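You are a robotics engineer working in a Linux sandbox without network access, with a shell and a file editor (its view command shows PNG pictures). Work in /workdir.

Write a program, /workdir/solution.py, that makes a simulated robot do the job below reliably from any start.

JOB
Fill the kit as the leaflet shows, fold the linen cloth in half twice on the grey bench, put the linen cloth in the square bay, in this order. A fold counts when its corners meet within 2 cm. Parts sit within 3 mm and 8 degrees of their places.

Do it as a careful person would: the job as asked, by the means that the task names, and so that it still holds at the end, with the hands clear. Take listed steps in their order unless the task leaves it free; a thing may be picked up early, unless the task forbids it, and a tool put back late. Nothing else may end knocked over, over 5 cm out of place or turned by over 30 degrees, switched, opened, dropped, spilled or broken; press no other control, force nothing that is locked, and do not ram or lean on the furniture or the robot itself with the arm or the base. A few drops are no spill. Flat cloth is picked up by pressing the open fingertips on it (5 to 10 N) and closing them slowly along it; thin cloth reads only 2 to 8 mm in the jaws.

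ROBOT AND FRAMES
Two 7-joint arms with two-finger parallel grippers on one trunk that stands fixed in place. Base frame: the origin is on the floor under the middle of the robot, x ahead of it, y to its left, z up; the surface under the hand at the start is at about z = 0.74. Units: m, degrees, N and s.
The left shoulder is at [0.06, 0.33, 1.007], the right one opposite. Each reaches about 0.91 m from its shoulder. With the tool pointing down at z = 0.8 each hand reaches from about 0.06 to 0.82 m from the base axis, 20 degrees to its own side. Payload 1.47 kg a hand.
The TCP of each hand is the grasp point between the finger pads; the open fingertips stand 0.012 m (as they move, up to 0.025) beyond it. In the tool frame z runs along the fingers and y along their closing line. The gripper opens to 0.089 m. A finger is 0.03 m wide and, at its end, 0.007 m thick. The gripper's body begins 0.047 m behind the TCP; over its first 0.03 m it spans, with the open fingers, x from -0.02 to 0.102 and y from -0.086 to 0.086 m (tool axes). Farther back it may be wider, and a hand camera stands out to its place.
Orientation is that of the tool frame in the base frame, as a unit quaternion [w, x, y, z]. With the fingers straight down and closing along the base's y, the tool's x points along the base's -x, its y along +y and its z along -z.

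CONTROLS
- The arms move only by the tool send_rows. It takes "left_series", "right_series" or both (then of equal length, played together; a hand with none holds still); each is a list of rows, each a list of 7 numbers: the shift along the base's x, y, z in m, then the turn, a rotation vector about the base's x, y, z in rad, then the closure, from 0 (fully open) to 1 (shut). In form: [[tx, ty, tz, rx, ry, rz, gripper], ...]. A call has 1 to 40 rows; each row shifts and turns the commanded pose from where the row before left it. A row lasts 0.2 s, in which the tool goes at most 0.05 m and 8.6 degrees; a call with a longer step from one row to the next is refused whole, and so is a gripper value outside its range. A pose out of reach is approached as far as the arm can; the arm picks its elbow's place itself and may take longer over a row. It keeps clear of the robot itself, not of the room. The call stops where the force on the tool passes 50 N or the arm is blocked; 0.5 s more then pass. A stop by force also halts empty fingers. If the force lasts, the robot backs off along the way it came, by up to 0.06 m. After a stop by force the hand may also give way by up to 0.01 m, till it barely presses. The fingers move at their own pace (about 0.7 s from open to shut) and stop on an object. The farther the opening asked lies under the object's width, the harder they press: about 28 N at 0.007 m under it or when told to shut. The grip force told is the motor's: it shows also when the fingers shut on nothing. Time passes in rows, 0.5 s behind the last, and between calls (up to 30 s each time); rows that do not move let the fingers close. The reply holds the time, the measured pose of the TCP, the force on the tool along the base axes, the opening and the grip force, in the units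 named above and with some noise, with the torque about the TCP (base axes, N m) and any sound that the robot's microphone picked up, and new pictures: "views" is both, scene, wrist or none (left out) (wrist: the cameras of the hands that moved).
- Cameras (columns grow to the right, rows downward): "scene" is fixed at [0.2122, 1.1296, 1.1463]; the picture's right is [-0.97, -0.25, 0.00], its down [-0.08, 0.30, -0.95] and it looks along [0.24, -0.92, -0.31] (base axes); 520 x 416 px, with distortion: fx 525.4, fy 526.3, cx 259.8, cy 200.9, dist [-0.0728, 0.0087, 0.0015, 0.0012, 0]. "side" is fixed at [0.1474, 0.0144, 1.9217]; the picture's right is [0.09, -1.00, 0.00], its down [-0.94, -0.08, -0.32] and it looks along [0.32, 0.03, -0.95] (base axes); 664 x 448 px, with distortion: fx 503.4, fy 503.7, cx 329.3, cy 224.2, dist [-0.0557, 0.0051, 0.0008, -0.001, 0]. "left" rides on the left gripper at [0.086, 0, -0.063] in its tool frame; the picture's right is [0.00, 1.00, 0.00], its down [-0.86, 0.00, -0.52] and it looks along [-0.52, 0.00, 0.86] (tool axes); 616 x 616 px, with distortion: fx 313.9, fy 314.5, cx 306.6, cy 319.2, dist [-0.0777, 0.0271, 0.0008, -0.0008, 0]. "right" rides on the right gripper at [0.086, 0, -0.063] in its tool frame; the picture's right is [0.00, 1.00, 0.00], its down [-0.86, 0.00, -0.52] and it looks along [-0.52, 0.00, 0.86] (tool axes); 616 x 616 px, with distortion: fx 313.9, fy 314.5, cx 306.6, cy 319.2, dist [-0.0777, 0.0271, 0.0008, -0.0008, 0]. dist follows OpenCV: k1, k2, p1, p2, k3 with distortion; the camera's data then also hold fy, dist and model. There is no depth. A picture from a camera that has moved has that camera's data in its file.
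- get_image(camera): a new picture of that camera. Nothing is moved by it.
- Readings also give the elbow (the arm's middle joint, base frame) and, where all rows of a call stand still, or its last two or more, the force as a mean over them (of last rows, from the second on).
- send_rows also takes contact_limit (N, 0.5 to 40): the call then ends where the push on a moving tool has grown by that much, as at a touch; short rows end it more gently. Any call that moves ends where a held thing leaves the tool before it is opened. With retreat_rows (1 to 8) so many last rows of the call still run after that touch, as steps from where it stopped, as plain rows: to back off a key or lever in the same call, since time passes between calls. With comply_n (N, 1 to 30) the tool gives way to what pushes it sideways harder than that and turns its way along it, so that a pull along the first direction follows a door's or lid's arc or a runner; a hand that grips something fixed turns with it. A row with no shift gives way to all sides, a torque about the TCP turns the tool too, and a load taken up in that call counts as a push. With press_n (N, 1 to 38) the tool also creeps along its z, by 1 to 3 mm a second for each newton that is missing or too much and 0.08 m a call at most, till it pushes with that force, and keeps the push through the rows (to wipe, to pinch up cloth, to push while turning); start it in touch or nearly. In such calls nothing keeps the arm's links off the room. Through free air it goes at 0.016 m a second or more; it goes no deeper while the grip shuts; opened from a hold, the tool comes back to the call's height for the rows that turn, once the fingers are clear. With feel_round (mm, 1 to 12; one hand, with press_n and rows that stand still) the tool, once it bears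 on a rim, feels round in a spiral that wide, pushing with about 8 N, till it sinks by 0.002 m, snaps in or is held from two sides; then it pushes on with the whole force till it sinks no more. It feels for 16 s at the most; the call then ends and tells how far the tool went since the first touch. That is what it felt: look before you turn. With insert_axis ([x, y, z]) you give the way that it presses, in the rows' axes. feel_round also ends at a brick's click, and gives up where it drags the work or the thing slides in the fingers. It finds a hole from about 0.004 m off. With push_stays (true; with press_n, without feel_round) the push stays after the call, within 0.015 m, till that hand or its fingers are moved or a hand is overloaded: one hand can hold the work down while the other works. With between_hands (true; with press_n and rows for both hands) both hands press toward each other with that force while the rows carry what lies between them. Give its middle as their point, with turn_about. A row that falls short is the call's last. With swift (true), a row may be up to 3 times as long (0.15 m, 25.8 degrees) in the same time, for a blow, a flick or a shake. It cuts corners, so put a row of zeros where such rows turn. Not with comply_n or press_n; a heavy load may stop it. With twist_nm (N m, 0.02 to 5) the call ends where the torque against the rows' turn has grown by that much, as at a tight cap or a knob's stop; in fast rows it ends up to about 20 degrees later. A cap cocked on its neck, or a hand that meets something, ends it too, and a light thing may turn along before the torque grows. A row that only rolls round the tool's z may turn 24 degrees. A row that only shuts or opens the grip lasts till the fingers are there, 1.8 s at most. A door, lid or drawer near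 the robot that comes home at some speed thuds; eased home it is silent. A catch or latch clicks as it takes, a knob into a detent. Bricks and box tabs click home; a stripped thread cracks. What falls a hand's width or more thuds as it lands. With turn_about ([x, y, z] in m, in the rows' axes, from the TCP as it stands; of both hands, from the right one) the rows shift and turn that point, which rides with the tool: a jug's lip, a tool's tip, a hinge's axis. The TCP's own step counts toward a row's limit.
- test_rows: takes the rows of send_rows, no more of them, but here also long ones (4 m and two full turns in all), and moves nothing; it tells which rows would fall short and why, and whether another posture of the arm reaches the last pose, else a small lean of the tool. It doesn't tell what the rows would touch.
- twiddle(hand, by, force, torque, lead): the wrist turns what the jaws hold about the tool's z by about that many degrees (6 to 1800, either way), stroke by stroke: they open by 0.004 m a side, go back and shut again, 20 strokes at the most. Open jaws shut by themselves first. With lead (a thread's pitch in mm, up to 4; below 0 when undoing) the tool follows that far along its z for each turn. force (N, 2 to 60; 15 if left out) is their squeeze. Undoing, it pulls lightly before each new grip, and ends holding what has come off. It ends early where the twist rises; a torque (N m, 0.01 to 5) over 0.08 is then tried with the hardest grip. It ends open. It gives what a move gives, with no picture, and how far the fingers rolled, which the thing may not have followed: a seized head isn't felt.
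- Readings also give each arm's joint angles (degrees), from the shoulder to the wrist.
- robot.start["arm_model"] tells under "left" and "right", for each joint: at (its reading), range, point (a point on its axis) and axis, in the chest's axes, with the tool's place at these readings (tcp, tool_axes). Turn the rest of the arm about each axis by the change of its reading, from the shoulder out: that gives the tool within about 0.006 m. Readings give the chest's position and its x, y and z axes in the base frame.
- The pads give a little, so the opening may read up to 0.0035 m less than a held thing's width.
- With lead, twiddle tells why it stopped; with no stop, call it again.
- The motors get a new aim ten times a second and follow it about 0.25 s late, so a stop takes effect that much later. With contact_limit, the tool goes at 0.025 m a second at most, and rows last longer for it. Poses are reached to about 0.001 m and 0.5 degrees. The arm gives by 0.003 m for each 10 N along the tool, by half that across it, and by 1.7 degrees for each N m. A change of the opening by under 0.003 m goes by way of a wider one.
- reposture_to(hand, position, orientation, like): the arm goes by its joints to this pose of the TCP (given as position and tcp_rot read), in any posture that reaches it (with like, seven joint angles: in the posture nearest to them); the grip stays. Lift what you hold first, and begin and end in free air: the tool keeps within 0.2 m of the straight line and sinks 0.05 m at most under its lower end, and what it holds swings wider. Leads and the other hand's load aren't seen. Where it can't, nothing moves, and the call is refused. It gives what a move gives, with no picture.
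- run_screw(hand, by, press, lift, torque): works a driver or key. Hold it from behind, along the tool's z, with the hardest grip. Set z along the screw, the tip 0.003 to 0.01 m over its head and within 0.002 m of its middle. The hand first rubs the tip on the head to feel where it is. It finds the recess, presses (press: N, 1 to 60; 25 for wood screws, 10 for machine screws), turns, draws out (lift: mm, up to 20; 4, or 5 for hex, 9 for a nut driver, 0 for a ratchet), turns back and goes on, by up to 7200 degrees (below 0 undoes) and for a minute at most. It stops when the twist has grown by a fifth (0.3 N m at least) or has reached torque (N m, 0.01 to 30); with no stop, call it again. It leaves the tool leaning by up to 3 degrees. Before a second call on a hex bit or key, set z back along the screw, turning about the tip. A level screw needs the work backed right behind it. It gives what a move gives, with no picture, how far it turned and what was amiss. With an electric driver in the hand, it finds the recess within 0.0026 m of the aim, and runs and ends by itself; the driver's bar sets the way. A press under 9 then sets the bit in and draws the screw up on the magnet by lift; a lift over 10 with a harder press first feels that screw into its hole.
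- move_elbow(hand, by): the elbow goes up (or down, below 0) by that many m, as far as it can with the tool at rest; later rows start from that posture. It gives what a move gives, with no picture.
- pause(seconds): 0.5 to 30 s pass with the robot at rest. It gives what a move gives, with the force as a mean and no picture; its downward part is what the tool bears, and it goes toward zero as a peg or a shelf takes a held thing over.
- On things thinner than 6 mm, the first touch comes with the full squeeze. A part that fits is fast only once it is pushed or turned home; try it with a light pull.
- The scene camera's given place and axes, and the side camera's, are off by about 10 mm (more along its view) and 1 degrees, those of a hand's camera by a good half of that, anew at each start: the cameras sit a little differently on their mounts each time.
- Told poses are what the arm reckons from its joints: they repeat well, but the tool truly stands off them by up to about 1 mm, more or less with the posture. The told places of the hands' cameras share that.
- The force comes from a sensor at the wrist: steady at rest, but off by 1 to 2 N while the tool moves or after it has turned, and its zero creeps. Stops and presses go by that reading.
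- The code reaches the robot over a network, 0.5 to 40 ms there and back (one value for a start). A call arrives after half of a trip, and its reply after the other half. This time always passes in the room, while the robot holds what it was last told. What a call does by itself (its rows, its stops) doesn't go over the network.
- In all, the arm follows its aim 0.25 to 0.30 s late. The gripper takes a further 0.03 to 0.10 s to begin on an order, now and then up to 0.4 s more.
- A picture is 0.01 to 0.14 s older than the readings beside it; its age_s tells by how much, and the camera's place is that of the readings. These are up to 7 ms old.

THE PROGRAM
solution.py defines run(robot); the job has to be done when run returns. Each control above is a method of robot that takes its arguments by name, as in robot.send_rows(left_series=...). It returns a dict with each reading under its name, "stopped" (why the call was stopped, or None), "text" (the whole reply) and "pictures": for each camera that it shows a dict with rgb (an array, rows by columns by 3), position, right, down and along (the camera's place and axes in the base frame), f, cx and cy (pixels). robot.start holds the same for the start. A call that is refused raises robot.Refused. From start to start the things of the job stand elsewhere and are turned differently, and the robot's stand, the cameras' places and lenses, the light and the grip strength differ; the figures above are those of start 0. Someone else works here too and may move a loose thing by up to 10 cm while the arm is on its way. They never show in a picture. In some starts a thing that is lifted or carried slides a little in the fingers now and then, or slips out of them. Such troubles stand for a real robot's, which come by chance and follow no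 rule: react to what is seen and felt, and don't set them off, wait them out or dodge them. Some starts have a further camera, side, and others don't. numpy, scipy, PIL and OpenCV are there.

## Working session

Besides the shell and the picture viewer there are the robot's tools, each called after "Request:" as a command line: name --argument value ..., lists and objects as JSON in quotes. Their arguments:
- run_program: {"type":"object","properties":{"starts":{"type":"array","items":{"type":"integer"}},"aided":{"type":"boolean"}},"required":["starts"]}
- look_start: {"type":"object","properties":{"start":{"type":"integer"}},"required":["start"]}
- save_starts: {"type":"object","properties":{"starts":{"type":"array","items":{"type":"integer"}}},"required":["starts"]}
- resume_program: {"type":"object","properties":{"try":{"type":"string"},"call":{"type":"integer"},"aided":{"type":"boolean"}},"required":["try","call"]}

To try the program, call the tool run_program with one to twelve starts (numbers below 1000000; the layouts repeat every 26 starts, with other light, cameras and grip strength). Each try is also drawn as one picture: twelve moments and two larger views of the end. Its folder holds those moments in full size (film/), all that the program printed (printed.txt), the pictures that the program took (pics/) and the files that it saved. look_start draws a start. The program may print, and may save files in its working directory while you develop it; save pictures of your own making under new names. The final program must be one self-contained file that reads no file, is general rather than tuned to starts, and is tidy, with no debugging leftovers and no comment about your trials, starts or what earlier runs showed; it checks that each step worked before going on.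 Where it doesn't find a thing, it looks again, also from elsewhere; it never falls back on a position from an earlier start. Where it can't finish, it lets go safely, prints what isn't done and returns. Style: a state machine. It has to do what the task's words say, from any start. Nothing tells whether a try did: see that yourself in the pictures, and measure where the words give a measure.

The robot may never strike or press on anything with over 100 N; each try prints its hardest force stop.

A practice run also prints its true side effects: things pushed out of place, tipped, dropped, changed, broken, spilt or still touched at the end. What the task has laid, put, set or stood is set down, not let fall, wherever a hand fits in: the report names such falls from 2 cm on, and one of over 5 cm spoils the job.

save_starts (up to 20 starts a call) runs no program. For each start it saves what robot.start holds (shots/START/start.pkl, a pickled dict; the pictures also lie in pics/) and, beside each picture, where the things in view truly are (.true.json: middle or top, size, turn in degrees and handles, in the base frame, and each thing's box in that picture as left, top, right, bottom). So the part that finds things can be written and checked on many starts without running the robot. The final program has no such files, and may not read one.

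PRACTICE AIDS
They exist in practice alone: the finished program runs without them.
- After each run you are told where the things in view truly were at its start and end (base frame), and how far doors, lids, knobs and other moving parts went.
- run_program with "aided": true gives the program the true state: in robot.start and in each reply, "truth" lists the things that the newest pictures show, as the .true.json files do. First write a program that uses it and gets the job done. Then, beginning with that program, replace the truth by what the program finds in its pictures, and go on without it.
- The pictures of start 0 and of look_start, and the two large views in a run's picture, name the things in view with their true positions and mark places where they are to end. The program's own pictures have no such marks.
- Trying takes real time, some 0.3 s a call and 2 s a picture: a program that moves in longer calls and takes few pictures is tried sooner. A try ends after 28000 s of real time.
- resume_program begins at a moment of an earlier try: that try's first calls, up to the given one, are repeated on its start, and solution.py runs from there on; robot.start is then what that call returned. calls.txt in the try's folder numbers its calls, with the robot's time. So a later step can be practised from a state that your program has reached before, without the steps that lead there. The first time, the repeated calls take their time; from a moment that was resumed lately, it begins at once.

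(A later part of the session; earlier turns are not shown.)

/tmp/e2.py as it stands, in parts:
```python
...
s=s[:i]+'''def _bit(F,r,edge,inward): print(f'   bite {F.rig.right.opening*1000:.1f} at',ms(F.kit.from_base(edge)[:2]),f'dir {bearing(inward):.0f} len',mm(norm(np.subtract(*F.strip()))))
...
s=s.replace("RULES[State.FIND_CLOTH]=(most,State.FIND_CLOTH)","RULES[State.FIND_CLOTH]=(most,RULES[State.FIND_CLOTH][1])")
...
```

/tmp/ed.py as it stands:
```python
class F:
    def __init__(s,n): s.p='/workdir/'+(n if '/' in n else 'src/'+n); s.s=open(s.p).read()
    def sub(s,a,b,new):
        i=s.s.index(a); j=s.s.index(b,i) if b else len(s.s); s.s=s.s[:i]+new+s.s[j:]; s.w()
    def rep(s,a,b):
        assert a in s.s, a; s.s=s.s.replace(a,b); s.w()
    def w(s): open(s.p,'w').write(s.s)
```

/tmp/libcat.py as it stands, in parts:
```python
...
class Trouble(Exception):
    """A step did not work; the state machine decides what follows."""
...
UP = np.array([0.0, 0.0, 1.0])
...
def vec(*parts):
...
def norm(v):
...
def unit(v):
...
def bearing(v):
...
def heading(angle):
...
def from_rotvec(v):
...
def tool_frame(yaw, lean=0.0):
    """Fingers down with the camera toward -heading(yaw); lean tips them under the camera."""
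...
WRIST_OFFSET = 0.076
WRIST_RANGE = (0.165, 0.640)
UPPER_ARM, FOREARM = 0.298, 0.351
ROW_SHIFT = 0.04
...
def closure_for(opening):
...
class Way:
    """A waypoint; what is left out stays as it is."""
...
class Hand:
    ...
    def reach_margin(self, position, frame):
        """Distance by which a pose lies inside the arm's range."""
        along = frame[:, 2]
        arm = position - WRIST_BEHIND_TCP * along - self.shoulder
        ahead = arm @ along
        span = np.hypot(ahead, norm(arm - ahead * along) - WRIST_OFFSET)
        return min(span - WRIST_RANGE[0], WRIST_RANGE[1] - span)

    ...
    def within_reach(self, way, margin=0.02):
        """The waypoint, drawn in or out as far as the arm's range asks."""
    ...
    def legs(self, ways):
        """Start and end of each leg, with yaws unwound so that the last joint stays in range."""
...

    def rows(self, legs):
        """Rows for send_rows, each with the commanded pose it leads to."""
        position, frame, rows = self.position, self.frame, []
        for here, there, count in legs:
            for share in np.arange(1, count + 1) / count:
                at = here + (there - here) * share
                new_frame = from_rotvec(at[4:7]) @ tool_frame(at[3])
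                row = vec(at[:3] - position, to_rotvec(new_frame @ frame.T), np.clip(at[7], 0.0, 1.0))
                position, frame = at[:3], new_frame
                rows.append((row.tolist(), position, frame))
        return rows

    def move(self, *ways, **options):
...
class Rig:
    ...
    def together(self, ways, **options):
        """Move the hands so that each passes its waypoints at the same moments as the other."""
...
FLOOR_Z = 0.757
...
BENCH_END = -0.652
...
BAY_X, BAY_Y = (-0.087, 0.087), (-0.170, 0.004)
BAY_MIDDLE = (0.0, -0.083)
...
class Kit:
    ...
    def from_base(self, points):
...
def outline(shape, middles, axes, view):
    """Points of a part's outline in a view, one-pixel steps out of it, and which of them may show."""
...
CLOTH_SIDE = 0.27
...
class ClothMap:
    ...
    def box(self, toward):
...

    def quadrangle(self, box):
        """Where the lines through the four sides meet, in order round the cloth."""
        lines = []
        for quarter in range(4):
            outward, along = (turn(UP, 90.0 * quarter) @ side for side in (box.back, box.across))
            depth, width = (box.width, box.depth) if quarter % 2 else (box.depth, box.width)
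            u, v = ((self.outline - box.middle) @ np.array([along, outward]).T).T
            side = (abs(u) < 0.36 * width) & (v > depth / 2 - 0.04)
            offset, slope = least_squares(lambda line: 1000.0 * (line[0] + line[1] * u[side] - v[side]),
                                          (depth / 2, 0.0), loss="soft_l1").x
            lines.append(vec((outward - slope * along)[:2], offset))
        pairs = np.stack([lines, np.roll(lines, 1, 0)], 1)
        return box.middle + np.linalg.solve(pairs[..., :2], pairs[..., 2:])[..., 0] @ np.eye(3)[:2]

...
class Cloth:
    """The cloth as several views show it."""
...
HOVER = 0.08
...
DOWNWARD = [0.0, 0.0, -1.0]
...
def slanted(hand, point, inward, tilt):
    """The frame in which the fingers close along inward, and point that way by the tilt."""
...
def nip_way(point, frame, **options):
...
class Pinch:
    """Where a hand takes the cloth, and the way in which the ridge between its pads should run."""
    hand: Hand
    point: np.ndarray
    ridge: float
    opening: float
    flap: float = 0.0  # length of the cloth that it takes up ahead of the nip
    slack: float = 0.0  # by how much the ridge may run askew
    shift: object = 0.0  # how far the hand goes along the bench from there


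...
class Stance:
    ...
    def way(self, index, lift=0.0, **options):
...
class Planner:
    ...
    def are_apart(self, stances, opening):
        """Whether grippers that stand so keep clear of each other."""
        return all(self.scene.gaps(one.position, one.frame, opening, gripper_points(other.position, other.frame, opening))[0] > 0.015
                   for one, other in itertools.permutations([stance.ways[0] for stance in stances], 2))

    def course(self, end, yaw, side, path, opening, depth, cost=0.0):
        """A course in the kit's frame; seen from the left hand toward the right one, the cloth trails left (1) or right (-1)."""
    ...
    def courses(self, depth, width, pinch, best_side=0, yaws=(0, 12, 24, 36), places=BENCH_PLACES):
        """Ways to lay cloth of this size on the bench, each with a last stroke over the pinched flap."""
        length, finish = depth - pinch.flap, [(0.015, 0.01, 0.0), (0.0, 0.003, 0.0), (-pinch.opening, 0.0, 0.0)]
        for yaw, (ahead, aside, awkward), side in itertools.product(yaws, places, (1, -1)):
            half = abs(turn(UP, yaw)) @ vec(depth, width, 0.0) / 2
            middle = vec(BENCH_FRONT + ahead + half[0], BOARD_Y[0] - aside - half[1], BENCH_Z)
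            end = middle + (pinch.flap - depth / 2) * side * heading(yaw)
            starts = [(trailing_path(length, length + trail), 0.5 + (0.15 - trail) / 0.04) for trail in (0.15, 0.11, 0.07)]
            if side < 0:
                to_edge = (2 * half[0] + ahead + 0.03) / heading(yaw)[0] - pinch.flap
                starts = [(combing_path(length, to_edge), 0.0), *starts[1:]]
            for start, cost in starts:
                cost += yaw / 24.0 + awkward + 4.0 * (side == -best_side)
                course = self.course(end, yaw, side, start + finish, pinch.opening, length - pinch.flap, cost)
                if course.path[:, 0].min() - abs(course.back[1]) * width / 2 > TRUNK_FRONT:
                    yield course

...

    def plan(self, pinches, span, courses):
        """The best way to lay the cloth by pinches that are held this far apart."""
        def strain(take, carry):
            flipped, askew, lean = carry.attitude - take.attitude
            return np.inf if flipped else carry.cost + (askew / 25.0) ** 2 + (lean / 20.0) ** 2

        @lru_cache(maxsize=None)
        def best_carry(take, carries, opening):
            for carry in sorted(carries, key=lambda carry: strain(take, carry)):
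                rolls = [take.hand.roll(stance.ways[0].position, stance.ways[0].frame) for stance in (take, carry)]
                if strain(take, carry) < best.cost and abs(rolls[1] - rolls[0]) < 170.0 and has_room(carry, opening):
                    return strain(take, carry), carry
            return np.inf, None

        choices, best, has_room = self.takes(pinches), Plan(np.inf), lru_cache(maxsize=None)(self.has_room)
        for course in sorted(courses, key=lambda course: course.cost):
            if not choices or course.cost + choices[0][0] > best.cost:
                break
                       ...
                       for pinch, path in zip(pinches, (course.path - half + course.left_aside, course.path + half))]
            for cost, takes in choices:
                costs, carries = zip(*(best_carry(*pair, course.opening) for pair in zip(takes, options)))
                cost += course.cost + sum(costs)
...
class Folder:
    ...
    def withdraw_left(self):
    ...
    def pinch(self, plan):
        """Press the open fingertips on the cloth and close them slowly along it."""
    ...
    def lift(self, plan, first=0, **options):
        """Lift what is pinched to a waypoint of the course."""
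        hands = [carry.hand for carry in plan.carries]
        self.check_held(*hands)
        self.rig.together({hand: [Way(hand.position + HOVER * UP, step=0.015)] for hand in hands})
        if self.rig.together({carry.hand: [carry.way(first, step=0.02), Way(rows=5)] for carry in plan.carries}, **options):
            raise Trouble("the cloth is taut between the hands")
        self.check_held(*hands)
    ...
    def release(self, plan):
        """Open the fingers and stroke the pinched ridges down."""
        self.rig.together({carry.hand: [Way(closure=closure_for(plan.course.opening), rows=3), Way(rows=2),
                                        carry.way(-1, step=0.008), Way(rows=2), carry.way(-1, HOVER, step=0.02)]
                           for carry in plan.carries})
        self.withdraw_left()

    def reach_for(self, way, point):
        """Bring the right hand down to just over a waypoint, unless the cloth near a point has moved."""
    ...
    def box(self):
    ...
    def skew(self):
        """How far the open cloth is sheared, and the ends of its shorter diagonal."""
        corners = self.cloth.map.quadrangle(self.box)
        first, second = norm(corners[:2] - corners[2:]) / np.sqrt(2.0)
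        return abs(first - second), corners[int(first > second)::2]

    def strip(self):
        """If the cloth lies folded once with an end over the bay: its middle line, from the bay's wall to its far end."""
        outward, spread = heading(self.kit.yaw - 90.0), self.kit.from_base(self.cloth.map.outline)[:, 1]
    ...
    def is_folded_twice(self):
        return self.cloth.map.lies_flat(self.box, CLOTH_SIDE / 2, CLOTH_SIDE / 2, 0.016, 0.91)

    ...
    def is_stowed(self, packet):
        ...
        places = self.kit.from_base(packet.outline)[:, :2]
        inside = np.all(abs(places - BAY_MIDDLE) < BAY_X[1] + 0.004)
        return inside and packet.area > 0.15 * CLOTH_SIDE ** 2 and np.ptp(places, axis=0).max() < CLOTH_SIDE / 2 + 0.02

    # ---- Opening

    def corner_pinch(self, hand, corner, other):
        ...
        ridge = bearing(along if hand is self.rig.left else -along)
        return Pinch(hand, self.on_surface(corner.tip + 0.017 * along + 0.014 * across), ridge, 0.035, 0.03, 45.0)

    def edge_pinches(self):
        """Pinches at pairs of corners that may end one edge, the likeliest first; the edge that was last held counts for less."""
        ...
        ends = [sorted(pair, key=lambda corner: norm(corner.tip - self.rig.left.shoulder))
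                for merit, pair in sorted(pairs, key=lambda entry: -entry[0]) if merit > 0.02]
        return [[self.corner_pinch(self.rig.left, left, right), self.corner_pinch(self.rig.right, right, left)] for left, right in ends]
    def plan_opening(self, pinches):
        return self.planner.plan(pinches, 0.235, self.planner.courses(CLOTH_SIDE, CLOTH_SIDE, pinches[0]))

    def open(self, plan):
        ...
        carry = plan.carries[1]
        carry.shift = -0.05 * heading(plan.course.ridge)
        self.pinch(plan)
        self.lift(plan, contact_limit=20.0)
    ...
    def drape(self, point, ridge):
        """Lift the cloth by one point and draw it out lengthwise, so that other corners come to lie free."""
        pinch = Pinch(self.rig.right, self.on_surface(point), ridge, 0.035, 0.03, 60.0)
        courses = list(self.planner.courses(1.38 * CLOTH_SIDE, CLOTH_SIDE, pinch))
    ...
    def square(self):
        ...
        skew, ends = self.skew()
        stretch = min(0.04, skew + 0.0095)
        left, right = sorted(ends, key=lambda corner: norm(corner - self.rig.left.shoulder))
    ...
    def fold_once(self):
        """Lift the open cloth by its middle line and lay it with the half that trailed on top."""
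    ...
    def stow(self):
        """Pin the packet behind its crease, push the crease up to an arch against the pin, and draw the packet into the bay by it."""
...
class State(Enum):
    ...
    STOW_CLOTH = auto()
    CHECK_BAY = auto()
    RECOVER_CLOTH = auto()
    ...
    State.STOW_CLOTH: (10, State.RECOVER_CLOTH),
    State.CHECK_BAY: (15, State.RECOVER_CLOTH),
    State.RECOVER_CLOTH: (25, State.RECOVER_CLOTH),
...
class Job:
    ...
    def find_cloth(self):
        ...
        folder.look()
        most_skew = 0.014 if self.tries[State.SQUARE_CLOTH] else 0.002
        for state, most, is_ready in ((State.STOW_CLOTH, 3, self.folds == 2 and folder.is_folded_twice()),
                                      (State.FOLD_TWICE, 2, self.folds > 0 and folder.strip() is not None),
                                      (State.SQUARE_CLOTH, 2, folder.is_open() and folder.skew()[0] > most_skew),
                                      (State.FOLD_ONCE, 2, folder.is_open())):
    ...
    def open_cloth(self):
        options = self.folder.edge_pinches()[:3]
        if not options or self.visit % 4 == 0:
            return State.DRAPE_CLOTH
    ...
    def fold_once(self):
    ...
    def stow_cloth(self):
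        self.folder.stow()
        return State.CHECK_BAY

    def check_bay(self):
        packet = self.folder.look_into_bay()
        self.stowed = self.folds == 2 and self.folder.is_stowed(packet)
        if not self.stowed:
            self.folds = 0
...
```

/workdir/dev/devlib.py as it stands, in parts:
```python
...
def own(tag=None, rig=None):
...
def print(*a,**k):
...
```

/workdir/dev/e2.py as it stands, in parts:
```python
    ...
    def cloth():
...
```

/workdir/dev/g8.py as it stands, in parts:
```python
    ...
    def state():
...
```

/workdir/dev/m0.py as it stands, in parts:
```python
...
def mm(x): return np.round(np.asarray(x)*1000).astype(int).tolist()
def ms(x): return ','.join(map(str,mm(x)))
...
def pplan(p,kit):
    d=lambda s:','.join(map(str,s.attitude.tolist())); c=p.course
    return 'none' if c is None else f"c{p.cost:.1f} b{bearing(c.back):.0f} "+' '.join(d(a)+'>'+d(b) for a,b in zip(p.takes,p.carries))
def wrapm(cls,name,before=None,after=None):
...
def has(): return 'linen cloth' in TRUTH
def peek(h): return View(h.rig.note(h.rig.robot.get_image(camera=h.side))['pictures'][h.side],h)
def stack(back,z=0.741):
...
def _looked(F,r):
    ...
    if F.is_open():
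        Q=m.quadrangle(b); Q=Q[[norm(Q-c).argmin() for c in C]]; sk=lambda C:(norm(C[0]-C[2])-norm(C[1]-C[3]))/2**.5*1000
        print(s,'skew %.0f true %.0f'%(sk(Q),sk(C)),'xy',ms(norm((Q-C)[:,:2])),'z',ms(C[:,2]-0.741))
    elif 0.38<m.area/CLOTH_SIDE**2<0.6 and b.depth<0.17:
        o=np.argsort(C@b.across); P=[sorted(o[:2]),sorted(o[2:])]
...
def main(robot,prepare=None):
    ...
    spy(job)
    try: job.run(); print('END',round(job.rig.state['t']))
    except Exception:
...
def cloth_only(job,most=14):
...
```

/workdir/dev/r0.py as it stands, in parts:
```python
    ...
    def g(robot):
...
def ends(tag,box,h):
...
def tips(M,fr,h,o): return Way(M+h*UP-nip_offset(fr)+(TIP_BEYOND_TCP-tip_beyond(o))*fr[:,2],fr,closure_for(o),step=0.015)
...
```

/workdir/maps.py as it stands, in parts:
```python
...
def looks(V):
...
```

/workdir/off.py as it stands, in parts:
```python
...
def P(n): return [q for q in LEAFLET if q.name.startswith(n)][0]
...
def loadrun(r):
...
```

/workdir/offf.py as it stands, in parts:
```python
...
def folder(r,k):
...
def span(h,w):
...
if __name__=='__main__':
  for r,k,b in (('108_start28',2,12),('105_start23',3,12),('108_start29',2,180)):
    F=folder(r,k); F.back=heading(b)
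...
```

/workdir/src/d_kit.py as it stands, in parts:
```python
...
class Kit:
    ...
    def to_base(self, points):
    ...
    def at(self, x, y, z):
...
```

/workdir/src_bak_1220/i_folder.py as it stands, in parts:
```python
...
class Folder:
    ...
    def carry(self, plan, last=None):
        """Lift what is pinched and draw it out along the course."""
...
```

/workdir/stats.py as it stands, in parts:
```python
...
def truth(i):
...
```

```bash
cd /workdir && cat runs/109*/dev.txt runs/110*/dev.txt | cut -c1-150; cat dev/r17.py; cat dev/r0.py dev/r1.py | head -60; cat dev/devlib.py
```

```text
  start F-1 z 0,0,0,14 c3 0,0 c0 0,0 top 14
  swept F-0 z 0,0,0,3 c3 17,0 c0 0,0 top 12
  up F-0 z 0,0,0,9 c3 12,0 c0 0,0 top 13
  pressed F7 z 0,0,0,-1 c3 18,0 c0 0,-1 top 12
  up F-0 z 0,0,0,8 c3 15,0 c0 0,-1 top 12
  later F-1 z 0,0,0,8 c3 15,0 c0 0,-1 top 12
  start 88.6 F0,-0 S20 b 5,2,6,-12 s 0,0,0,0 z 0,1,1,12 mid -142 top 26
allows True
  pressed 55.3 F0,5 S20 b 5,2,6,-12 s 0,0,0,0 z 0,1,1,12 mid -142 top 26
   67.9 F1,4 S20 b 4,1,5,-11 s 1,0,0,0 z -1,0,1,12 mid -149 top 23
   81.2 F2,4 S21 b 4,2,5,-12 s 1,-1,1,-1 z -1,0,1,12 mid -161 top 21
  free 80.5 F0,1 S19 b 4,1,5,-11 s 0,-1,0,0 z 0,1,2,12 mid -162 top 21
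allows True
  pressed 56.0 F-1,9 S19 b 4,1,5,-11 s 1,0,0,0 z 0,1,2,12 mid -162 top 15
   68.9 F1,7 S19 b 4,2,5,-10 s 1,-1,1,-1 z -1,0,1,12 mid -167 top 15
   81.2 F2,7 S12 b 2,0,2,-5 s 1,0,0,0 z -1,0,1,9 mid -169 top 15
  free 80.1 F0,0 S15 b 3,1,3,-6 s 1,0,0,-2 z 0,0,1,12 mid -169 top 19
def zs(tag,R,shot=True):
    if shot: peek(R)
    C=own(); print(f'  {tag} F{R.force[2]:.0f} z',ms(C[:,2]-0.741),'c3',ms(C[3,:2]-C0[3,:2]),'c0',ms(C[0,:2]-C0[0,:2]),'top',mm(TRUTH['linen cloth']['top_z']-0.741))
def close(R,p,yaw,slant=45):
    R.travel(R.within_reach(viewpoint(p,0.15,yaw,slant,0.0))); R.look()
@guarded
def run(robot):
    global C0
    job,F,R=resume(robot); TAG[0]='x'; R.look(); C0=own(); zs('start',R,False)
    c=vec(C0[3,:2],BENCH_Z)
    close(R,c,-150,40); close(R,c,-90,40); close(R,vec(C0[0,:2],BENCH_Z),-150,40)
    out=heading(0); fr=min([tool_frame(s) for s in (90,-90)],key=lambda f:abs(R.roll(c,f)))
    p=c-0.013*heading(90)
    R.travel(nip_way(p-0.03*out+0.1*UP,fr)); R.move(Way(closure=closure_for(0.002)))
    R.move(nip_way(p-0.03*out+0.004*UP,fr,step=0.015),Way(rows=2),nip_way(p+0.008*out+0.004*UP,fr,step=0.004),Way(rows=3)); zs('swept',R)
    R.move(Way(R.position+0.05*UP),Way(rows=3)); zs('up',R)
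    R.move(nip_way(p-0.03*out+0.05*UP,fr),nip_way(p-0.03*out+0.004*UP,fr,step=0.015),Way(rows=2),nip_way(p+0.0*out+0.004*UP,fr,step=0.004))
    R.move(Way(rows=12),press_n=8,**DOWN); zs('pressed',R)
    R.move(Way(R.position+0.05*UP,step=0.01),Way(rows=3)); zs('up',R)
    R.move(Way(closure=0.0)); close(R,c,-150,40); zs('later',R,False)
def resume(robot):
    np.set_printoptions(precision=1)
    job=Job(robot); rig=job.rig; rig.note(robot.start)
    kit=Kit(np.array(CAL[0]),CAL[1]); rig.right.mount_error=np.array(CAL[2]); rig.right.colour_cast=np.array(CAL[3])
    sc=Scene(rig,kit)
    for p in LEAFLET: sc.placements[p]=standing(p,kit.at(*p.pocket,SEAT_Z))
    job.folder=Folder(rig,sc); return job,job.folder,rig.right
def guarded(f):
    def g(robot):
        try: f(robot)
        except Exception:
            import traceback; print(traceback.format_exc()[-700:])
        finally: dump()
    return g
def peek(h): return View(h.rig.note(h.rig.robot.get_image(camera=h.side))['pictures'][h.side],h)
def tbox():
    C=own(); m=np.array(TRUTH['linen cloth']['centre']); u=unit((C[2]+C[3]-C[0]-C[1])*(1,1,0)); b=np.cross(UP,u); b*=np.sign(b@(C.mean(0)-m))
    return Box(vec((C.mean(0)-0.065*b)[:2],BENCH_Z),b,0.14,0.28)
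def ends(tag,box,h):
    peek(h); C=own()-box.middle; print(f'  {tag} {h.opening*1000:.1f}',mm(C@box.across),'depth',mm(C@box.back),'top',mm(TRUTH['linen cloth']['top_z']-0.74))
def hang(tag,box,h):
    h.rig.wait(0.8); peek(h); C=own()-(h.position+nip_offset(h.frame)); print(f'  {tag} {h.opening*1000:.1f} len',mm(np.sqrt(np.maximum(norm(C)**2-0.065**2,0))),'z',mm(-C[:,2]),'depth',mm(C@box.back),'side',mm(C@box.across))
DOWN=dict(insert_axis=[0.0,0.0,-1.0])
def tips(M,fr,h,o): return Way(M+h*UP-nip_offset(fr)+(TIP_BEYOND_TCP-tip_beyond(o))*fr[:,2],fr,closure_for(o),step=0.015)
Folder.__init__=(lambda f: lambda s,rig,sc: (setattr(s,'view_of_bay',lambda:None),f(s,rig,sc),delattr(s,'view_of_bay'))[0])(Folder.__init__)
def gather(R,box,strokes,snap=0.03,force=9.0,shift=0.0,log=False,op=0.088,hold=0.0):
    fr=min([tool_frame(bearing(box.back)+s) for s in (0,180)],key=lambda f:abs(R.roll(box.middle,f))); M=box.middle+shift*box.back
    R.move(Way(vec(R.position[:2],max(R.position[2],0.85))),Way(M+0.1*UP,fr,closure_for(op)),tips(M,fr,0.006,op))
    for o in strokes:
        R.move(Way(rows=8),Way(closure=closure_for(o),rows=int((op-o)/0.003)),Way(rows=2),press_n=force,**DOWN)
        if log: ends('gathered',box,R)
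        R.move(Way(R.position+0.012*UP,rows=2),Way(R.position+0.012*UP,closure=closure_for(op),rows=4),tips(M,fr,0.006,op))
    R.move(Way(rows=8),Way(closure=closure_for(snap),rows=int((op-snap)/0.003)),Way(rows=2),press_n=force,**DOWN)
    if log: ends('gathered',box,R)
    R.move(Way(closure=closure_for(hold)),Way(rows=3),press_n=force,**DOWN); ends('shut',box,R)
    R.move(Way(R.position+0.08*UP,step=0.015),Way(R.position+0.15*UP,step=0.02)); hang('hang',box,R)
def nways(R,end,back,path,ridge=None,step=0.015):
    ways=[]
    for d,h,t in path:
        fr=min([tool_frame(bearing(back)+s) for s in (90,-90)],key=lambda f:norm(to_rotvec(f@R.frame.T))) if ridge is None else tool_frame(ridge)
        f=turn(np.cross(back,UP),t)@fr; ways.append(Way(end+d*back+h*UP-nip_offset(f),f,step=step))
    return ways
def rel(tag,h,back,shot=True):
    if shot: peek(h)
    C=own(); D=C-C.mean(0); print(f'  {tag} {h.opening*1000:.1f} S{spread(C)*1000:.0f} back',mm(D@back),'side',mm(D@np.cross(back,UP)),'z',mm(C[:,2]-0.741),'top',mm(TRUTH['linen cloth']['top_z']-0.74),TRUTH['linen cloth']['lies_open'])
def laydown(F,R,L,tilt=35,low=0.012,endx=0.0):
    back=heading(F.kit.yaw-90); end=F.kit.at(endx,-0.30,BENCH_Z); run=0.21
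    w=nways(R,end,back,[(run+0.02,L+0.07,tilt),(run,L+0.02,tilt),(run*.75,L*.8,tilt),(run*.5,L*.57,tilt),(run*.25,L*.33,tilt),(0,low,tilt)])
    R.move(w[0],Way(rows=4),*w[1:]); rel('down',R,back)
    p=w[-1].position-0.07*w[-1].frame[:,2]
    R.move(Way(closure=closure_for(0.035),rows=6),Way(rows=2),Way(p,step=0.008),Way(p+0.05*UP))
    R.move(R.within_reach(viewpoint(end+0.04*back,0.22,-180,10,12))); R.move(Way(closure=0.0),Way(rows=2)); rel('free',R,back); F.back=back
    return ClothMap.of_bench(peek(R),F.kit)
def ostow(F,R,m,inset=0.03,op=0.04,high=0.06,force=8,tilt=25):
    box=m.box(F.back); C=own().mean(0); s=np.sign((C-box.middle)@box.across); O=box.at(-1,-s); back=unit(box.at(1,s)-O); N=O+inset*back
    print('  box',mm([box.depth,box.width]))
    fr=min([tool_frame(bearing(back)+a) for a in (90,-90)],key=lambda f:abs(R.roll(N,f)))
    R.move(Way(N+0.1*UP,fr,closure_for(op)),tips(N,fr,0.016,op))
    R.move(Way(rows=10),Way(closure=closure_for(HOLD_OPENING),rows=int(op/0.003)),Way(rows=3),press_n=force,**DOWN); rel('held',R,F.back)
    k=F.kit; to=k.at(*BAY_MIDDLE,FLOOR_Z); bk=unit(heading(k.yaw-90)+np.sign(back[0])*heading(k.yaw)); end=to-(0.099-inset-0.012)*bk
# ---- development helpers ----
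import pickle, time
np.set_printoptions(precision=4, suppress=True, linewidth=200)
TRUTH = {}
_note = Rig.note
def _note2(self, reply):
    for t in reply.get('truth') or []: TRUTH[t['name']] = t
    o = [l for l in reply['text'].split('\n') if not l.startswith(('left_', 'right_', 'chest', 't:', 'taken')) and 'joints allow' not in l and 'as much as was asked' not in l and 'stops so far' not in l and 'it sank and' not in l]
    if o: print('  !', reply.get('t'), o)
    return _note(self, reply)
Rig.note = _note2
LOG = []
_vinit = View.__init__
def _vinit2(self, picture, hand):
    _vinit(self, picture, hand)
    st = hand.rig.state
    if getattr(hand.rig, 'logging', True):
        pic = {k: v for k, v in picture.items() if k != 'rgb'}
        pic['png'] = cv2.imencode('.png', self.rgb)[1]
        LOG.append(dict(pic=pic, side=hand.side, tag=TAG[0], err=hand.mount_error.copy(), truth={t['name']: t for t in st.get('truth') or []},
                        state={k: v for k, v in st.items() if k not in ('pictures', 'truth', 'text')}))
View.__init__ = _vinit2
TAG = ['']
def dump():
    pickle.dump(LOG, open('log.pkl', 'wb'))
def devrig(robot):
    rig = Rig(robot); rig.note(robot.start); return rig
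def tr(name): return np.array(TRUTH[name]['centre'])
def own(tag=None, rig=None):
    c = TRUTH['linen cloth']
    if tag: print(tag, c['own_corners'], c['lies_open'], c['top_z'])
    return np.array(c['own_corners'])
def joints(h): print('  J', h.side, h.rig.state['t'], h.reading('joint angles'), 'elbow', h.reading('elbow'), 'err', np.round(h.measured()[0] - h.position, 4))
import builtins
_lines=[]
def print(*a,**k):
    import io; b=io.StringIO(); builtins.print(*a,file=b,**k); _lines.append(b.getvalue())
    open('dev.txt','w').write(''.join(_lines))
```

```bash
cd /workdir && cat > /tmp/o2.py <<'E'
from offf import *
import glob
rows=[]
for r in sorted(glob.glob('runs/10[58]_start*')):
    r=r[5:]
    V,kit=loadrun(r); idx=[i for i,v in enumerate(V) if v.tag.startswith('find_cloth')]; LL=looks(V)
    for k,L in enumerate(LL[:-1]):
        if not V[idx[3*k+2]+1].tag.startswith('fold_once'): continue
        cl=Cloth(L,kit); m=cl.map; back=heading(0 if r.endswith(('t23','t28')) else 180); b=m.box(back if r!='108_start48' else heading(-156))
        C=np.array(L[-1].truth['linen cloth']['own_corners']); S=np.array(LL[k+1][-1].truth['linen cloth']['own_corners'])
        sg=[(1,-1),(1,1),(-1,1),(-1,-1)]
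        I=[norm(C-b.at(*s)).argmin() for s in sg]; C=C[I]; S=S[I]
        E=np.array([m.outline[np.argmax(m.outline@(s[0]*b.back+s[1]*b.across))] for s in sg])
        def soft(s):
            d=m.outline@(s[0]*b.back+s[1]*b.across); w=np.exp((d-d.max())/0.002); return w@m.outline/w.sum()
        E2=np.array([soft(s) for s in sg])
        def off(P):
            a=unit((P[1]-P[0])*(1,1,0)); return np.mean([(P[3]-P[0])@a,(P[2]-P[1])@a])
        def dg(P): return (norm((P[0]-P[2])[:2])-norm((P[1]-P[3])[:2]))/2**.5
        # area moments
        px=m.to_base(np.argwhere(m.mask)[::3,::-1]); u=(px-m.middle)@b.back; v=(px-m.middle)@b.across
        mom=-np.mean(u*v)/np.sqrt(np.mean(u*u)*np.mean(v*v))*0.27
        a=np.cross(back,UP); res=np.mean([(S[3]-S[0])@a,(S[2]-S[1])@a])
        row=np.array([res,off(C),dg(C),off(E),dg(E),off(E2),dg(E2),mom])*1000; rows.append(row)
        print(f'{r:12}',''.join(map(str,I)),row.round().astype(int),'err',(norm((E-C)[:,:2])*1000).round().astype(int))
R=np.array(rows)
for j,n in enumerate('true dtrue E dE E2 dE2 mom'.split()):
    p=np.polyfit(R[:,j+1],R[:,0],1); print(n,p.round(2),np.std(R[:,0]-np.polyval(p,R[:,j+1])).round(1))
print(R[:,0].std())
E
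./py /tmp/o2.py; grep -n "def surface" -A14 src/d_kit.py; grep -n "def gaps" -A22 src/f_plan.py
```

```text
105_start10  1230 [-3 -8 -5 -7 -4 -8 -4  2] err [1 4 2 2]
105_start11  1230 [-3 -2 -7 -1 -6 -1 -6 -2] err [3 2 4 1]
105_start12  1230 [ 1  0 -1  1  0  1  0  4] err [2 2 2 2]
105_start17  0123 [10 23 27 23 23 25 23 18] err [ 0  5  2 11]
105_start19  1230 [3 2 0 3 2 3 2 5] err [2 1 4 3]
105_start21  0123 [7 5 5 5 8 5 8 8] err [2 1 7 1]
105_start23  2103 [ 2 10  2  9  0  8  0 -2] err [ 2 14 12  2]
105_start3   1230 [-2 -1 -3  4  1  3  2  1] err [2 2 2 4]
105_start7   1230 [-1 -3 -8 -1 -6 -1 -6 -2] err [4 3 3 5]
108_start26  1230 [-4  1  0  0  0 -1  0 -3] err [ 2  7  2 13]
108_start29  1230 [-3 -7 -9 -4 -5 -3 -5 -3] err [1 2 3 4]
108_start31  0321 [ 5 -3 -9  3 -6  3 -6 -5] err [11  8  5 14]
108_start37  0321 [11 13  9  8  4  9  4 -5] err [1 8 4 4]
108_start42  1230 [ 0 -3 -8 -1 -6 -1 -6 -2] err [1 3 2 1]
108_start43  1230 [ -7 -19 -16 -18 -17 -18 -17 -11] err [2 4 1 2]
108_start47  1230 [-1 -4 -5 -1 -4 -1 -5 -1] err [3 4 3 4]
108_start48  3210 [-12 -15 -12 -10  -7 -11  -7  -1] err [ 1  2 10  2]
108_start50  1230 [-11 -19 -21 -18 -22 -18 -22 -19] err [3 5 2 3]
true [0.51 0.52] 2.8
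dtrue [0.47 1.26] 3.5
E [ 0.57 -0.24] 3.0
dE [0.5  0.88] 3.8
E2 [ 0.55 -0.16] 2.9
dE2 [0.5  0.89] 3.8
mom [0.49 0.1 ] 4.8
5.969379168248652
114:    def surface(self, points, margin=0.0):
115-        """Height of what is under the points, with each step moved outward by margin."""
116-        x, y, _ = np.moveaxis(self.from_base(points), -1, 0)
117-
118-        def within(xs, ys, grown):
119-            return (x > xs[0] - grown) & (x < xs[1] + grown) & (y > ys[0] - grown) & (y < ys[1] + grown)
120-
121-        return np.select([within(BAY_X, BAY_Y, -margin), within(KIT_X, KIT_Y, margin),
122-                          within(RAIL_X, KIT_Y, margin + 0.008), within(BOARD_X, BOARD_Y, margin)],
123-                         [FLOOR_Z, RIM_Z, RAIL_Z, BOARD_Z], BENCH_Z)
124-
125-
126-def level_grid(xs, ys, z):
127-    """Points of a level, laid out like an image with x along its rows' index."""
128-    x, y = np.meshgrid(xs, ys, indexing="ij")
64:    def gaps(self, position, frame, opening, obstacles):
65-        """The gripper's distance from the obstacles' points, and from the ground."""
66-        boxes = gripper_boxes(opening)
67-        local = (obstacles - position) @ frame
68-        local = local[np.all(abs(local - (0.02, 0.0, -0.1)) < (0.12, 0.13, 0.17), 1)][:, None]
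69-        outside = norm(np.maximum(np.maximum(boxes[:, 0] - local, local - boxes[:, 1]), 0.0))
70-        points = gripper_points(position, frame, opening)
71-        return outside.min(initial=0.03), np.min(points[:, 2] - self.kit.surface(points, 0.002))
72-
73-    def best_approach(self, hand, grip, placement, openings, shunned=()):
74-        """Cost, tool pose and opening of the best way to stand with a grip at a placement."""
75-        level = unit(np.cross(UP, placement.axis)) if placement.tilt > 5.0 else heading(0.0)
76-        obstacles, best = self.obstacles(without=placement.part), (np.inf, None, None, None)
77-        for spin in range(0, 360, 180 if placement.tilt > 70.0 else 15):
78-            position, frame = grip.tool_pose(placement, turn(placement.axis, spin) @ level)
79-            reach = min(hand.reach_margin(position + lift * UP, frame) for lift in (0.0, APPROACH))
80-            roll, lean = abs(hand.roll(position, frame)), angle_between(frame[:, 2], -UP)
81-            if reach < 0.003 or roll > 150.0 or lean > 62.0:
82-                continue
83-            effort = (roll / 150.0) ** 4 + 0.3 * roll / 150.0 + 2.0 * ramp(reach, 0.04, 0.0) + lean / 60.0
84-            effort += sum(3.0 for other in shunned if norm(to_rotvec(frame @ other.T)) < 0.6)
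85-            for narrower, opening in enumerate(openings):
86-                if effort < best[0]:
```

```bash
cd /workdir && cat > /tmp/e1.py <<'E'
from ed import F
b=F('b_motion.py')
b.rep('WRIST_RANGE = (0.165, 0.640)\n','# How far the wrist may be from the shoulder; folded closer, the right arm would put its elbow out to the wall.\nWRIST_RANGE = {"left": (0.165, 0.640), "right": (0.215, 0.640)}\n')
b.rep('        return min(span - WRIST_RANGE[0], WRIST_RANGE[1] - span)','        least, most = WRIST_RANGE[self.side]\n        return min(span - least, most - span)')
b.rep('''    def rows(self, legs):''','''    def halfway(self, way):
        at = np.mean(self.legs([way])[0][:2], 0)
        return replace(way, position=at[:3], frame=from_rotvec(at[4:7]) @ tool_frame(at[3]))

    def rows(self, legs):''')
h=F('h_cloth.py')
h.rep('''    def quadrangle(self, box):''','''    def tips(self, box):
        """The outline's outermost places toward the box's corners, in order round the cloth from its trailing edge on."""
        reach = np.array([(1, -1), (1, 1), (-1, 1), (-1, -1)]) @ np.array([box.back, box.across]) @ self.outline.T
        weights = np.exp((reach - reach.max(1, keepdims=True)) / 0.002)
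        return weights @ self.outline / weights.sum(1, keepdims=True)

    def quadrangle(self, box):''')
f=F('i_folder.py')
f.sub('''        corners = self.cloth.map.quadrangle(self.box)
        first, second''','''
    def strip(self)''','''        tips = self.cloth.map.tips(self.box)
        aside = (tips[2:].mean(0) - tips[:2].mean(0)) @ unit(tips[1] - tips[0])
        return abs(aside), tips[int(aside > 0.0)::2]
''')
f.rep('skew + 0.0095','skew + 0.009')
f.rep('''    slack: float = 0.0  # by how much''','''    skim: float = 0.0  # how high the fingers pass over that flap once it is laid
    slack: float = 0.0  # by how much''')
f.rep('(-pinch.opening, 0.0, 0.0)]','(-pinch.opening, pinch.skim, 0.0)]')
f.rep('ridge, 0.035, 0.03, 45.0)','ridge, 0.035, 0.03, 0.0035, 45.0)')
f.rep('ridge, 0.035, 0.03, 60.0)','ridge, 0.035, 0.03, 0.0035, 60.0)')
f.sub('''        self.rig.together({carry.hand: [Way(closure=closure_for(plan.course.opening), rows=3)''','''        self.withdraw_left()

    def reach_for''','''        hands = [carry.hand for carry in plan.carries]
        self.rig.together({hand: [Way(closure=closure_for(plan.course.opening), rows=3), Way(rows=2)] for hand in hands})
        self.rig.together({carry.hand: [carry.way(-1, step=0.005), Way(rows=2)] for carry in plan.carries}, contact_limit=12.0)
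        self.rig.together({hand: [Way(hand.position + HOVER * UP, step=0.02)] for hand in hands})
''')
f.sub('''        if self.rig.together({carry.hand: [carry.way(first, step=0.02), Way(rows=5)]''','''            raise Trouble("the cloth is taut''','''        ends = [carry.way(first, step=0.02) for carry in plan.carries]
        halves = [hand.halfway(end) for hand, end in zip(hands, ends)]
        middle = np.mean([half.position for half in halves], 0)
        radius = (norm(hands[0].position - hands[-1].position) + norm(ends[0].position - ends[-1].position)) / 4
        arcs = {hand: [hand.within_reach(replace(half, position=middle + radius * unit(half.position - middle)), 0.003), end, Way(rows=5)]
                for hand, half, end in zip(hands, halves, ends)}
        if self.rig.together(arcs, **options):
''')
f.rep('"""Lift what is pinched to a waypoint of the course."""','"""Lift what is pinched to a waypoint of the course; two hands swing round each other on the way."""')
f.rep('[stance.ways[0] for stance in stances], 2)','[stance.way(0) for stance in stances], 2)')
f.rep('''    def plan(self, pinches, span, courses):
        """The best way to lay the cloth by pinches that are held this far apart."""''','''    def plan(self, pinches, span, courses, sag=0.0):
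        """The best way to lay the cloth by pinches that are held this far apart, and at first closer by the sag."""''')
f.rep('''            for cost, takes in choices:
                costs, carries''','''            for stance in options[-1]:
                stance.shift = -sag * heading(course.ridge)
            for cost, takes in choices:
                costs, carries''')
f.rep('self.planner.courses(CLOTH_SIDE, CLOTH_SIDE, pinches[0]))','self.planner.courses(CLOTH_SIDE, CLOTH_SIDE, pinches[0]), 0.05)')
f.rep('''        carry.shift = -0.05 * heading(plan.course.ridge)
''','')
f.rep('CLOTH_SIDE / 2, 0.016, 0.91)','CLOTH_SIDE / 2, 0.0105, 0.94)')
f.sub('''        inside = np.all(abs(places - BAY_MIDDLE)''','''
    # ---- Opening''','''        return np.all(abs(places - BAY_MIDDLE) < BAY_X[1] + vec(0.012, 0.006)) and np.ptp(places[:, 1]) < CLOTH_SIDE / 2 + 0.025
''')
f.rep('def edge_pinches(self):','def edge_pinches(self, least_merit):')
f.rep('if merit > 0.02]','if merit > least_merit]')
f.s+='''
    def even_out(self):
        """Press on the packet and slide it against the bay's wall that its loose ends face, so that these come to lie even."""
        hand, back = self.rig.right, heading(self.kit.yaw - 90.0)
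        start = self.kit.at(0.0, BAY_MIDDLE[1] - 0.007, FLOOR_Z)
        frame = slanted(hand, start, back, 0.0)
        hand.move(nip_way(start + 0.06 * UP, frame, closure=closure_for(0.004), rows=5), nip_way(start + 0.012 * UP, frame, step=0.008))
        hand.move(Way(rows=10), Way(hand.position + 0.04 * back, step=0.003), Way(rows=2), press_n=8.0, insert_axis=DOWNWARD)
        hand.move(Way(hand.position + HOVER * UP, step=0.01))
'''; f.w()
j=F('z_job.py')
j.rep('    CHECK_BAY = auto()','    EVEN_CLOTH = auto()\n    CHECK_BAY = auto()')
j.rep('    State.CHECK_BAY: (15','    State.EVEN_CLOTH: (10, State.CHECK_BAY),\n    State.CHECK_BAY: (15')
j.rep('''        self.folder.stow()
        return State.CHECK_BAY
''','''        self.folder.stow()
        return State.EVEN_CLOTH

    def even_cloth(self):
        self.folder.even_out()
        return State.CHECK_BAY
''')
j.rep('most_skew = 0.014 if self.tries[State.SQUARE_CLOTH] else 0.002','most_skew = 0.004 + 0.003 * self.tries[State.SQUARE_CLOTH]')
j.rep('(State.SQUARE_CLOTH, 2,','(State.SQUARE_CLOTH, 3,')
j.rep('''self.folder.edge_pinches()[:3]
        if not options or self.visit % 4 == 0:''','''self.folder.edge_pinches(0.02 if self.visit % 3 else 0.3)[:3]
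        if not options:''')
m=F('dev/m0.py')
m.sub("        Q=m.quadrangle(b); Q=Q[[","    elif 0.38<","""        T=m.tips(b); I=[norm(C-t).argmin() for t in T]; sk=lambda P:(P[2:].mean(0)-P[:2].mean(0))@unit((P[1]-P[0])*(1,1,0))*1000
        print(s,''.join(map(str,I)),'skew %.0f true %.0f'%(sk(T),sk(C[I])),'z',ms(C[:,2]-0.741))
""")
m.rep("print('END',round(job.rig.state['t']))","print('END',round(job.rig.state['t']),'elbow-wall',mm(ELB[0]-job.folder.kit.at(0,BENCH_END,0)[1]) if job.folder else '')")
m.s+='''ELB=[9.0]
wrapm(Rig,'note',after=lambda s,r,*a: ELB.__setitem__(0,min(ELB[0],s.state['right_elbow'][1])))
'''; m.w()
E
PYTHONPATH=/tmp python3 /tmp/e1.py; grep -n "BENCH_END\b.*=" src/d_kit.py; grep -n WRIST_RANGE src/*.py
cat > dev/m2.py <<'E'
def prep(job):
    cloth_only(job,13); job.give_up=lambda: State.END
    wrapm(Folder,'even_out',before=lambda F:(peek(F.rig.right),has() and print('   laid',stack(heading(-90),FLOOR_Z),mm(F.kit.from_base(own().mean(0))[1]-BAY_MIDDLE[1]))))
def run(robot): main(robot,prep)
E
./mk.sh dev/m0.py dev/m2.py; cat mk.sh py; cat libcat.py 2>/dev/null | head -3; head -20 off.py
```

```text
13:BENCH_END = -0.652
src/b_motion.py:10:WRIST_RANGE = {"left": (0.165, 0.640), "right": (0.215, 0.640)}
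src/b_motion.py:136:        least, most = WRIST_RANGE[self.side]
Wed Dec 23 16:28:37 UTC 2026
#!/bin/bash
cd /workdir; cat src/*.py dev/devlib.py "$@" > solution.py; python3 -m py_compile solution.py && date
#!/bin/bash
cd /workdir; PYTHONPATH=$PYTHONPATH:/workdir python3 "$@"
# offline helpers: load library and logged views
import pickle,glob,cv2,numpy as np,types,sys
src=''.join(open(f).read() for f in sorted(glob.glob('/workdir/src/*.py')))
open('/tmp/libcat.py','w').write(src)
sys.path.insert(0,'/tmp'); sys.dont_write_bytecode=True
from libcat import *
np.set_printoptions(precision=4,suppress=True,linewidth=200)
class FakeRig(Rig):
    def __init__(s,state):
        s.state=state; s.left,s.right=Hand(s,'left'),Hand(s,'right')
def views(path,tags=None,side=None):
    if not path.endswith('.pkl'): path=f'/workdir/runs/{path}/log.pkl'
    out=[]
    for l in pickle.load(open(path,'rb')):
        if tags and l['tag'] not in tags: continue
        if side and l['side']!=side: continue
        rig=FakeRig(l['state']); h=getattr(rig,l['side']); h.mount_error=l['err']
        pic=dict(l['pic']); pic['rgb']=cv2.imdecode(pic['png'],1)
        v=View(pic,h); v.truth=l['truth']; v.tag=l['tag']; v.rig=rig; out.append(v)
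    return out
```

```bash
cd /workdir && cat > /tmp/p.py <<'E'
from offf import *
import time
def pplan(p):
    d=lambda s:','.join(map(str,s.attitude.tolist())); c=p.course
    return 'none' if c is None else f"c{p.cost:.1f} b{bearing(c.back):.0f} "+' '.join(d(a)+'>'+d(b) for a,b in zip(p.takes,p.carries))
for r,k,bs in (('108_start28',2,(12,180)),('105_start23',3,(12,180)),('108_start29',2,(180,0))):
    F=folder(r,0); t=time.time()
    print(r,'kit',F.kit.middle.round(3),'open',[pplan(F.plan_opening(p)) for p in F.edge_pinches(0.02)[:2]],round(time.time()-t,1))
    for b in bs:
        F=folder(r,k); F.back=heading(b)
        try: F.fold_once()
        except Got as g: p=g.args[0]
        print('   fold',b,pplan(p))
        if p.course:
            c=p.carries[1]; h=c.hand
            print('     ',[round(span(h,w)[0],3) for w in c.ways], 'strip x',F.kit.from_base(p.course.middle).round(3))
E
./py /tmp/p.py
```

```text
108_start28 kit [0.361 0.078] open ['c2.3 b12 180,0,15>180,0,15 180,15,-15>180,15,-15', 'c2.6 b12 0,-15,-15>0,-15,-15 180,15,-15>180,15,-15'] 5.7
   fold 12 c6.8 b-180 180,0,0>180,0,0 0,0,0>0,0,0
      [np.float64(0.303), np.float64(0.305), np.float64(0.303), np.float64(0.296), np.float64(0.287), np.float64(0.282), np.float64(0.265), np.float64(0.28), np.float64(0.3), np.float64(0.301), np.float64(0.298), np.float64(0.291), np.float64(0.282), np.float64(0.277), np.float64(0.26), np.float64(0.275), np.float64(0.315)] strip x [ 0.   -0.28  0.74]
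   fold 180 c2.8 b-180 180,0,0>180,0,0 0,0,0>0,0,0
      [np.float64(0.303), np.float64(0.305), np.float64(0.303), np.float64(0.296), np.float64(0.286), np.float64(0.282), np.float64(0.265), np.float64(0.28), np.float64(0.3), np.float64(0.301), np.float64(0.298), np.float64(0.291), np.float64(0.282), np.float64(0.277), np.float64(0.26), np.float64(0.275), np.float64(0.315)] strip x [ 0.    -0.279  0.74 ]
105_start23 kit [0.362 0.076] open ['c2.3 b12 180,0,15>180,0,15 180,15,-15>180,15,-15', 'c2.3 b12 180,0,15>180,0,15 180,15,-15>180,15,-15'] 4.5
   fold 12 c6.8 b180 180,0,0>180,0,0 0,0,0>0,0,0
      [np.float64(0.303), np.float64(0.305), np.float64(0.303), np.float64(0.296), np.float64(0.286), np.float64(0.282), np.float64(0.265), np.float64(0.28), np.float64(0.299), np.float64(0.3), np.float64(0.298), np.float64(0.29), np.float64(0.281), np.float64(0.276), np.float64(0.259), np.float64(0.274), np.float64(0.314)] strip x [ 0.    -0.283  0.74 ]
   fold 180 c2.8 b180 180,0,0>180,0,0 0,0,0>0,0,0
      [np.float64(0.303), np.float64(0.305), np.float64(0.303), np.float64(0.296), np.float64(0.287), np.float64(0.282), np.float64(0.265), np.float64(0.28), np.float64(0.299), np.float64(0.3), np.float64(0.298), np.float64(0.29), np.float64(0.281), np.float64(0.276), np.float64(0.259), np.float64(0.274), np.float64(0.314)] strip x [ 0.    -0.283  0.74 ]
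108_start29 kit [ 0.411 -0.022] open ['c1.1 b-180 180,0,30>180,0,30 0,0,0>0,0,0', 'c1.1 b-180 180,0,30>180,0,30 180,0,0>180,0,0'] 1.3
   fold 180 c0.3 b-180 0,0,0>0,0,0 0,0,15>0,0,15
      [np.float64(0.336), np.float64(0.287), np.float64(0.336), np.float64(0.343), np.float64(0.356), np.float64(0.307), np.float64(0.252), np.float64(0.305), np.float64(0.313), np.float64(0.327), np.float64(0.364)] strip x [-0.03  -0.284  0.74 ]
   fold 0 c1.7 b0 0,0,-15>0,0,-15 0,0,15>0,0,15
      [np.float64(0.41), np.float64(0.388), np.float64(0.36), np.float64(0.338), np.float64(0.319), np.float64(0.308), np.float64(0.314), np.float64(0.302), np.float64(0.386), np.float64(0.363), np.float64(0.333), np.float64(0.308), np.float64(0.287), np.float64(0.275), np.float64(0.282), np.float64(0.268), np.float64(0.233)] strip x [ 0.001 -0.284  0.74 ]
```

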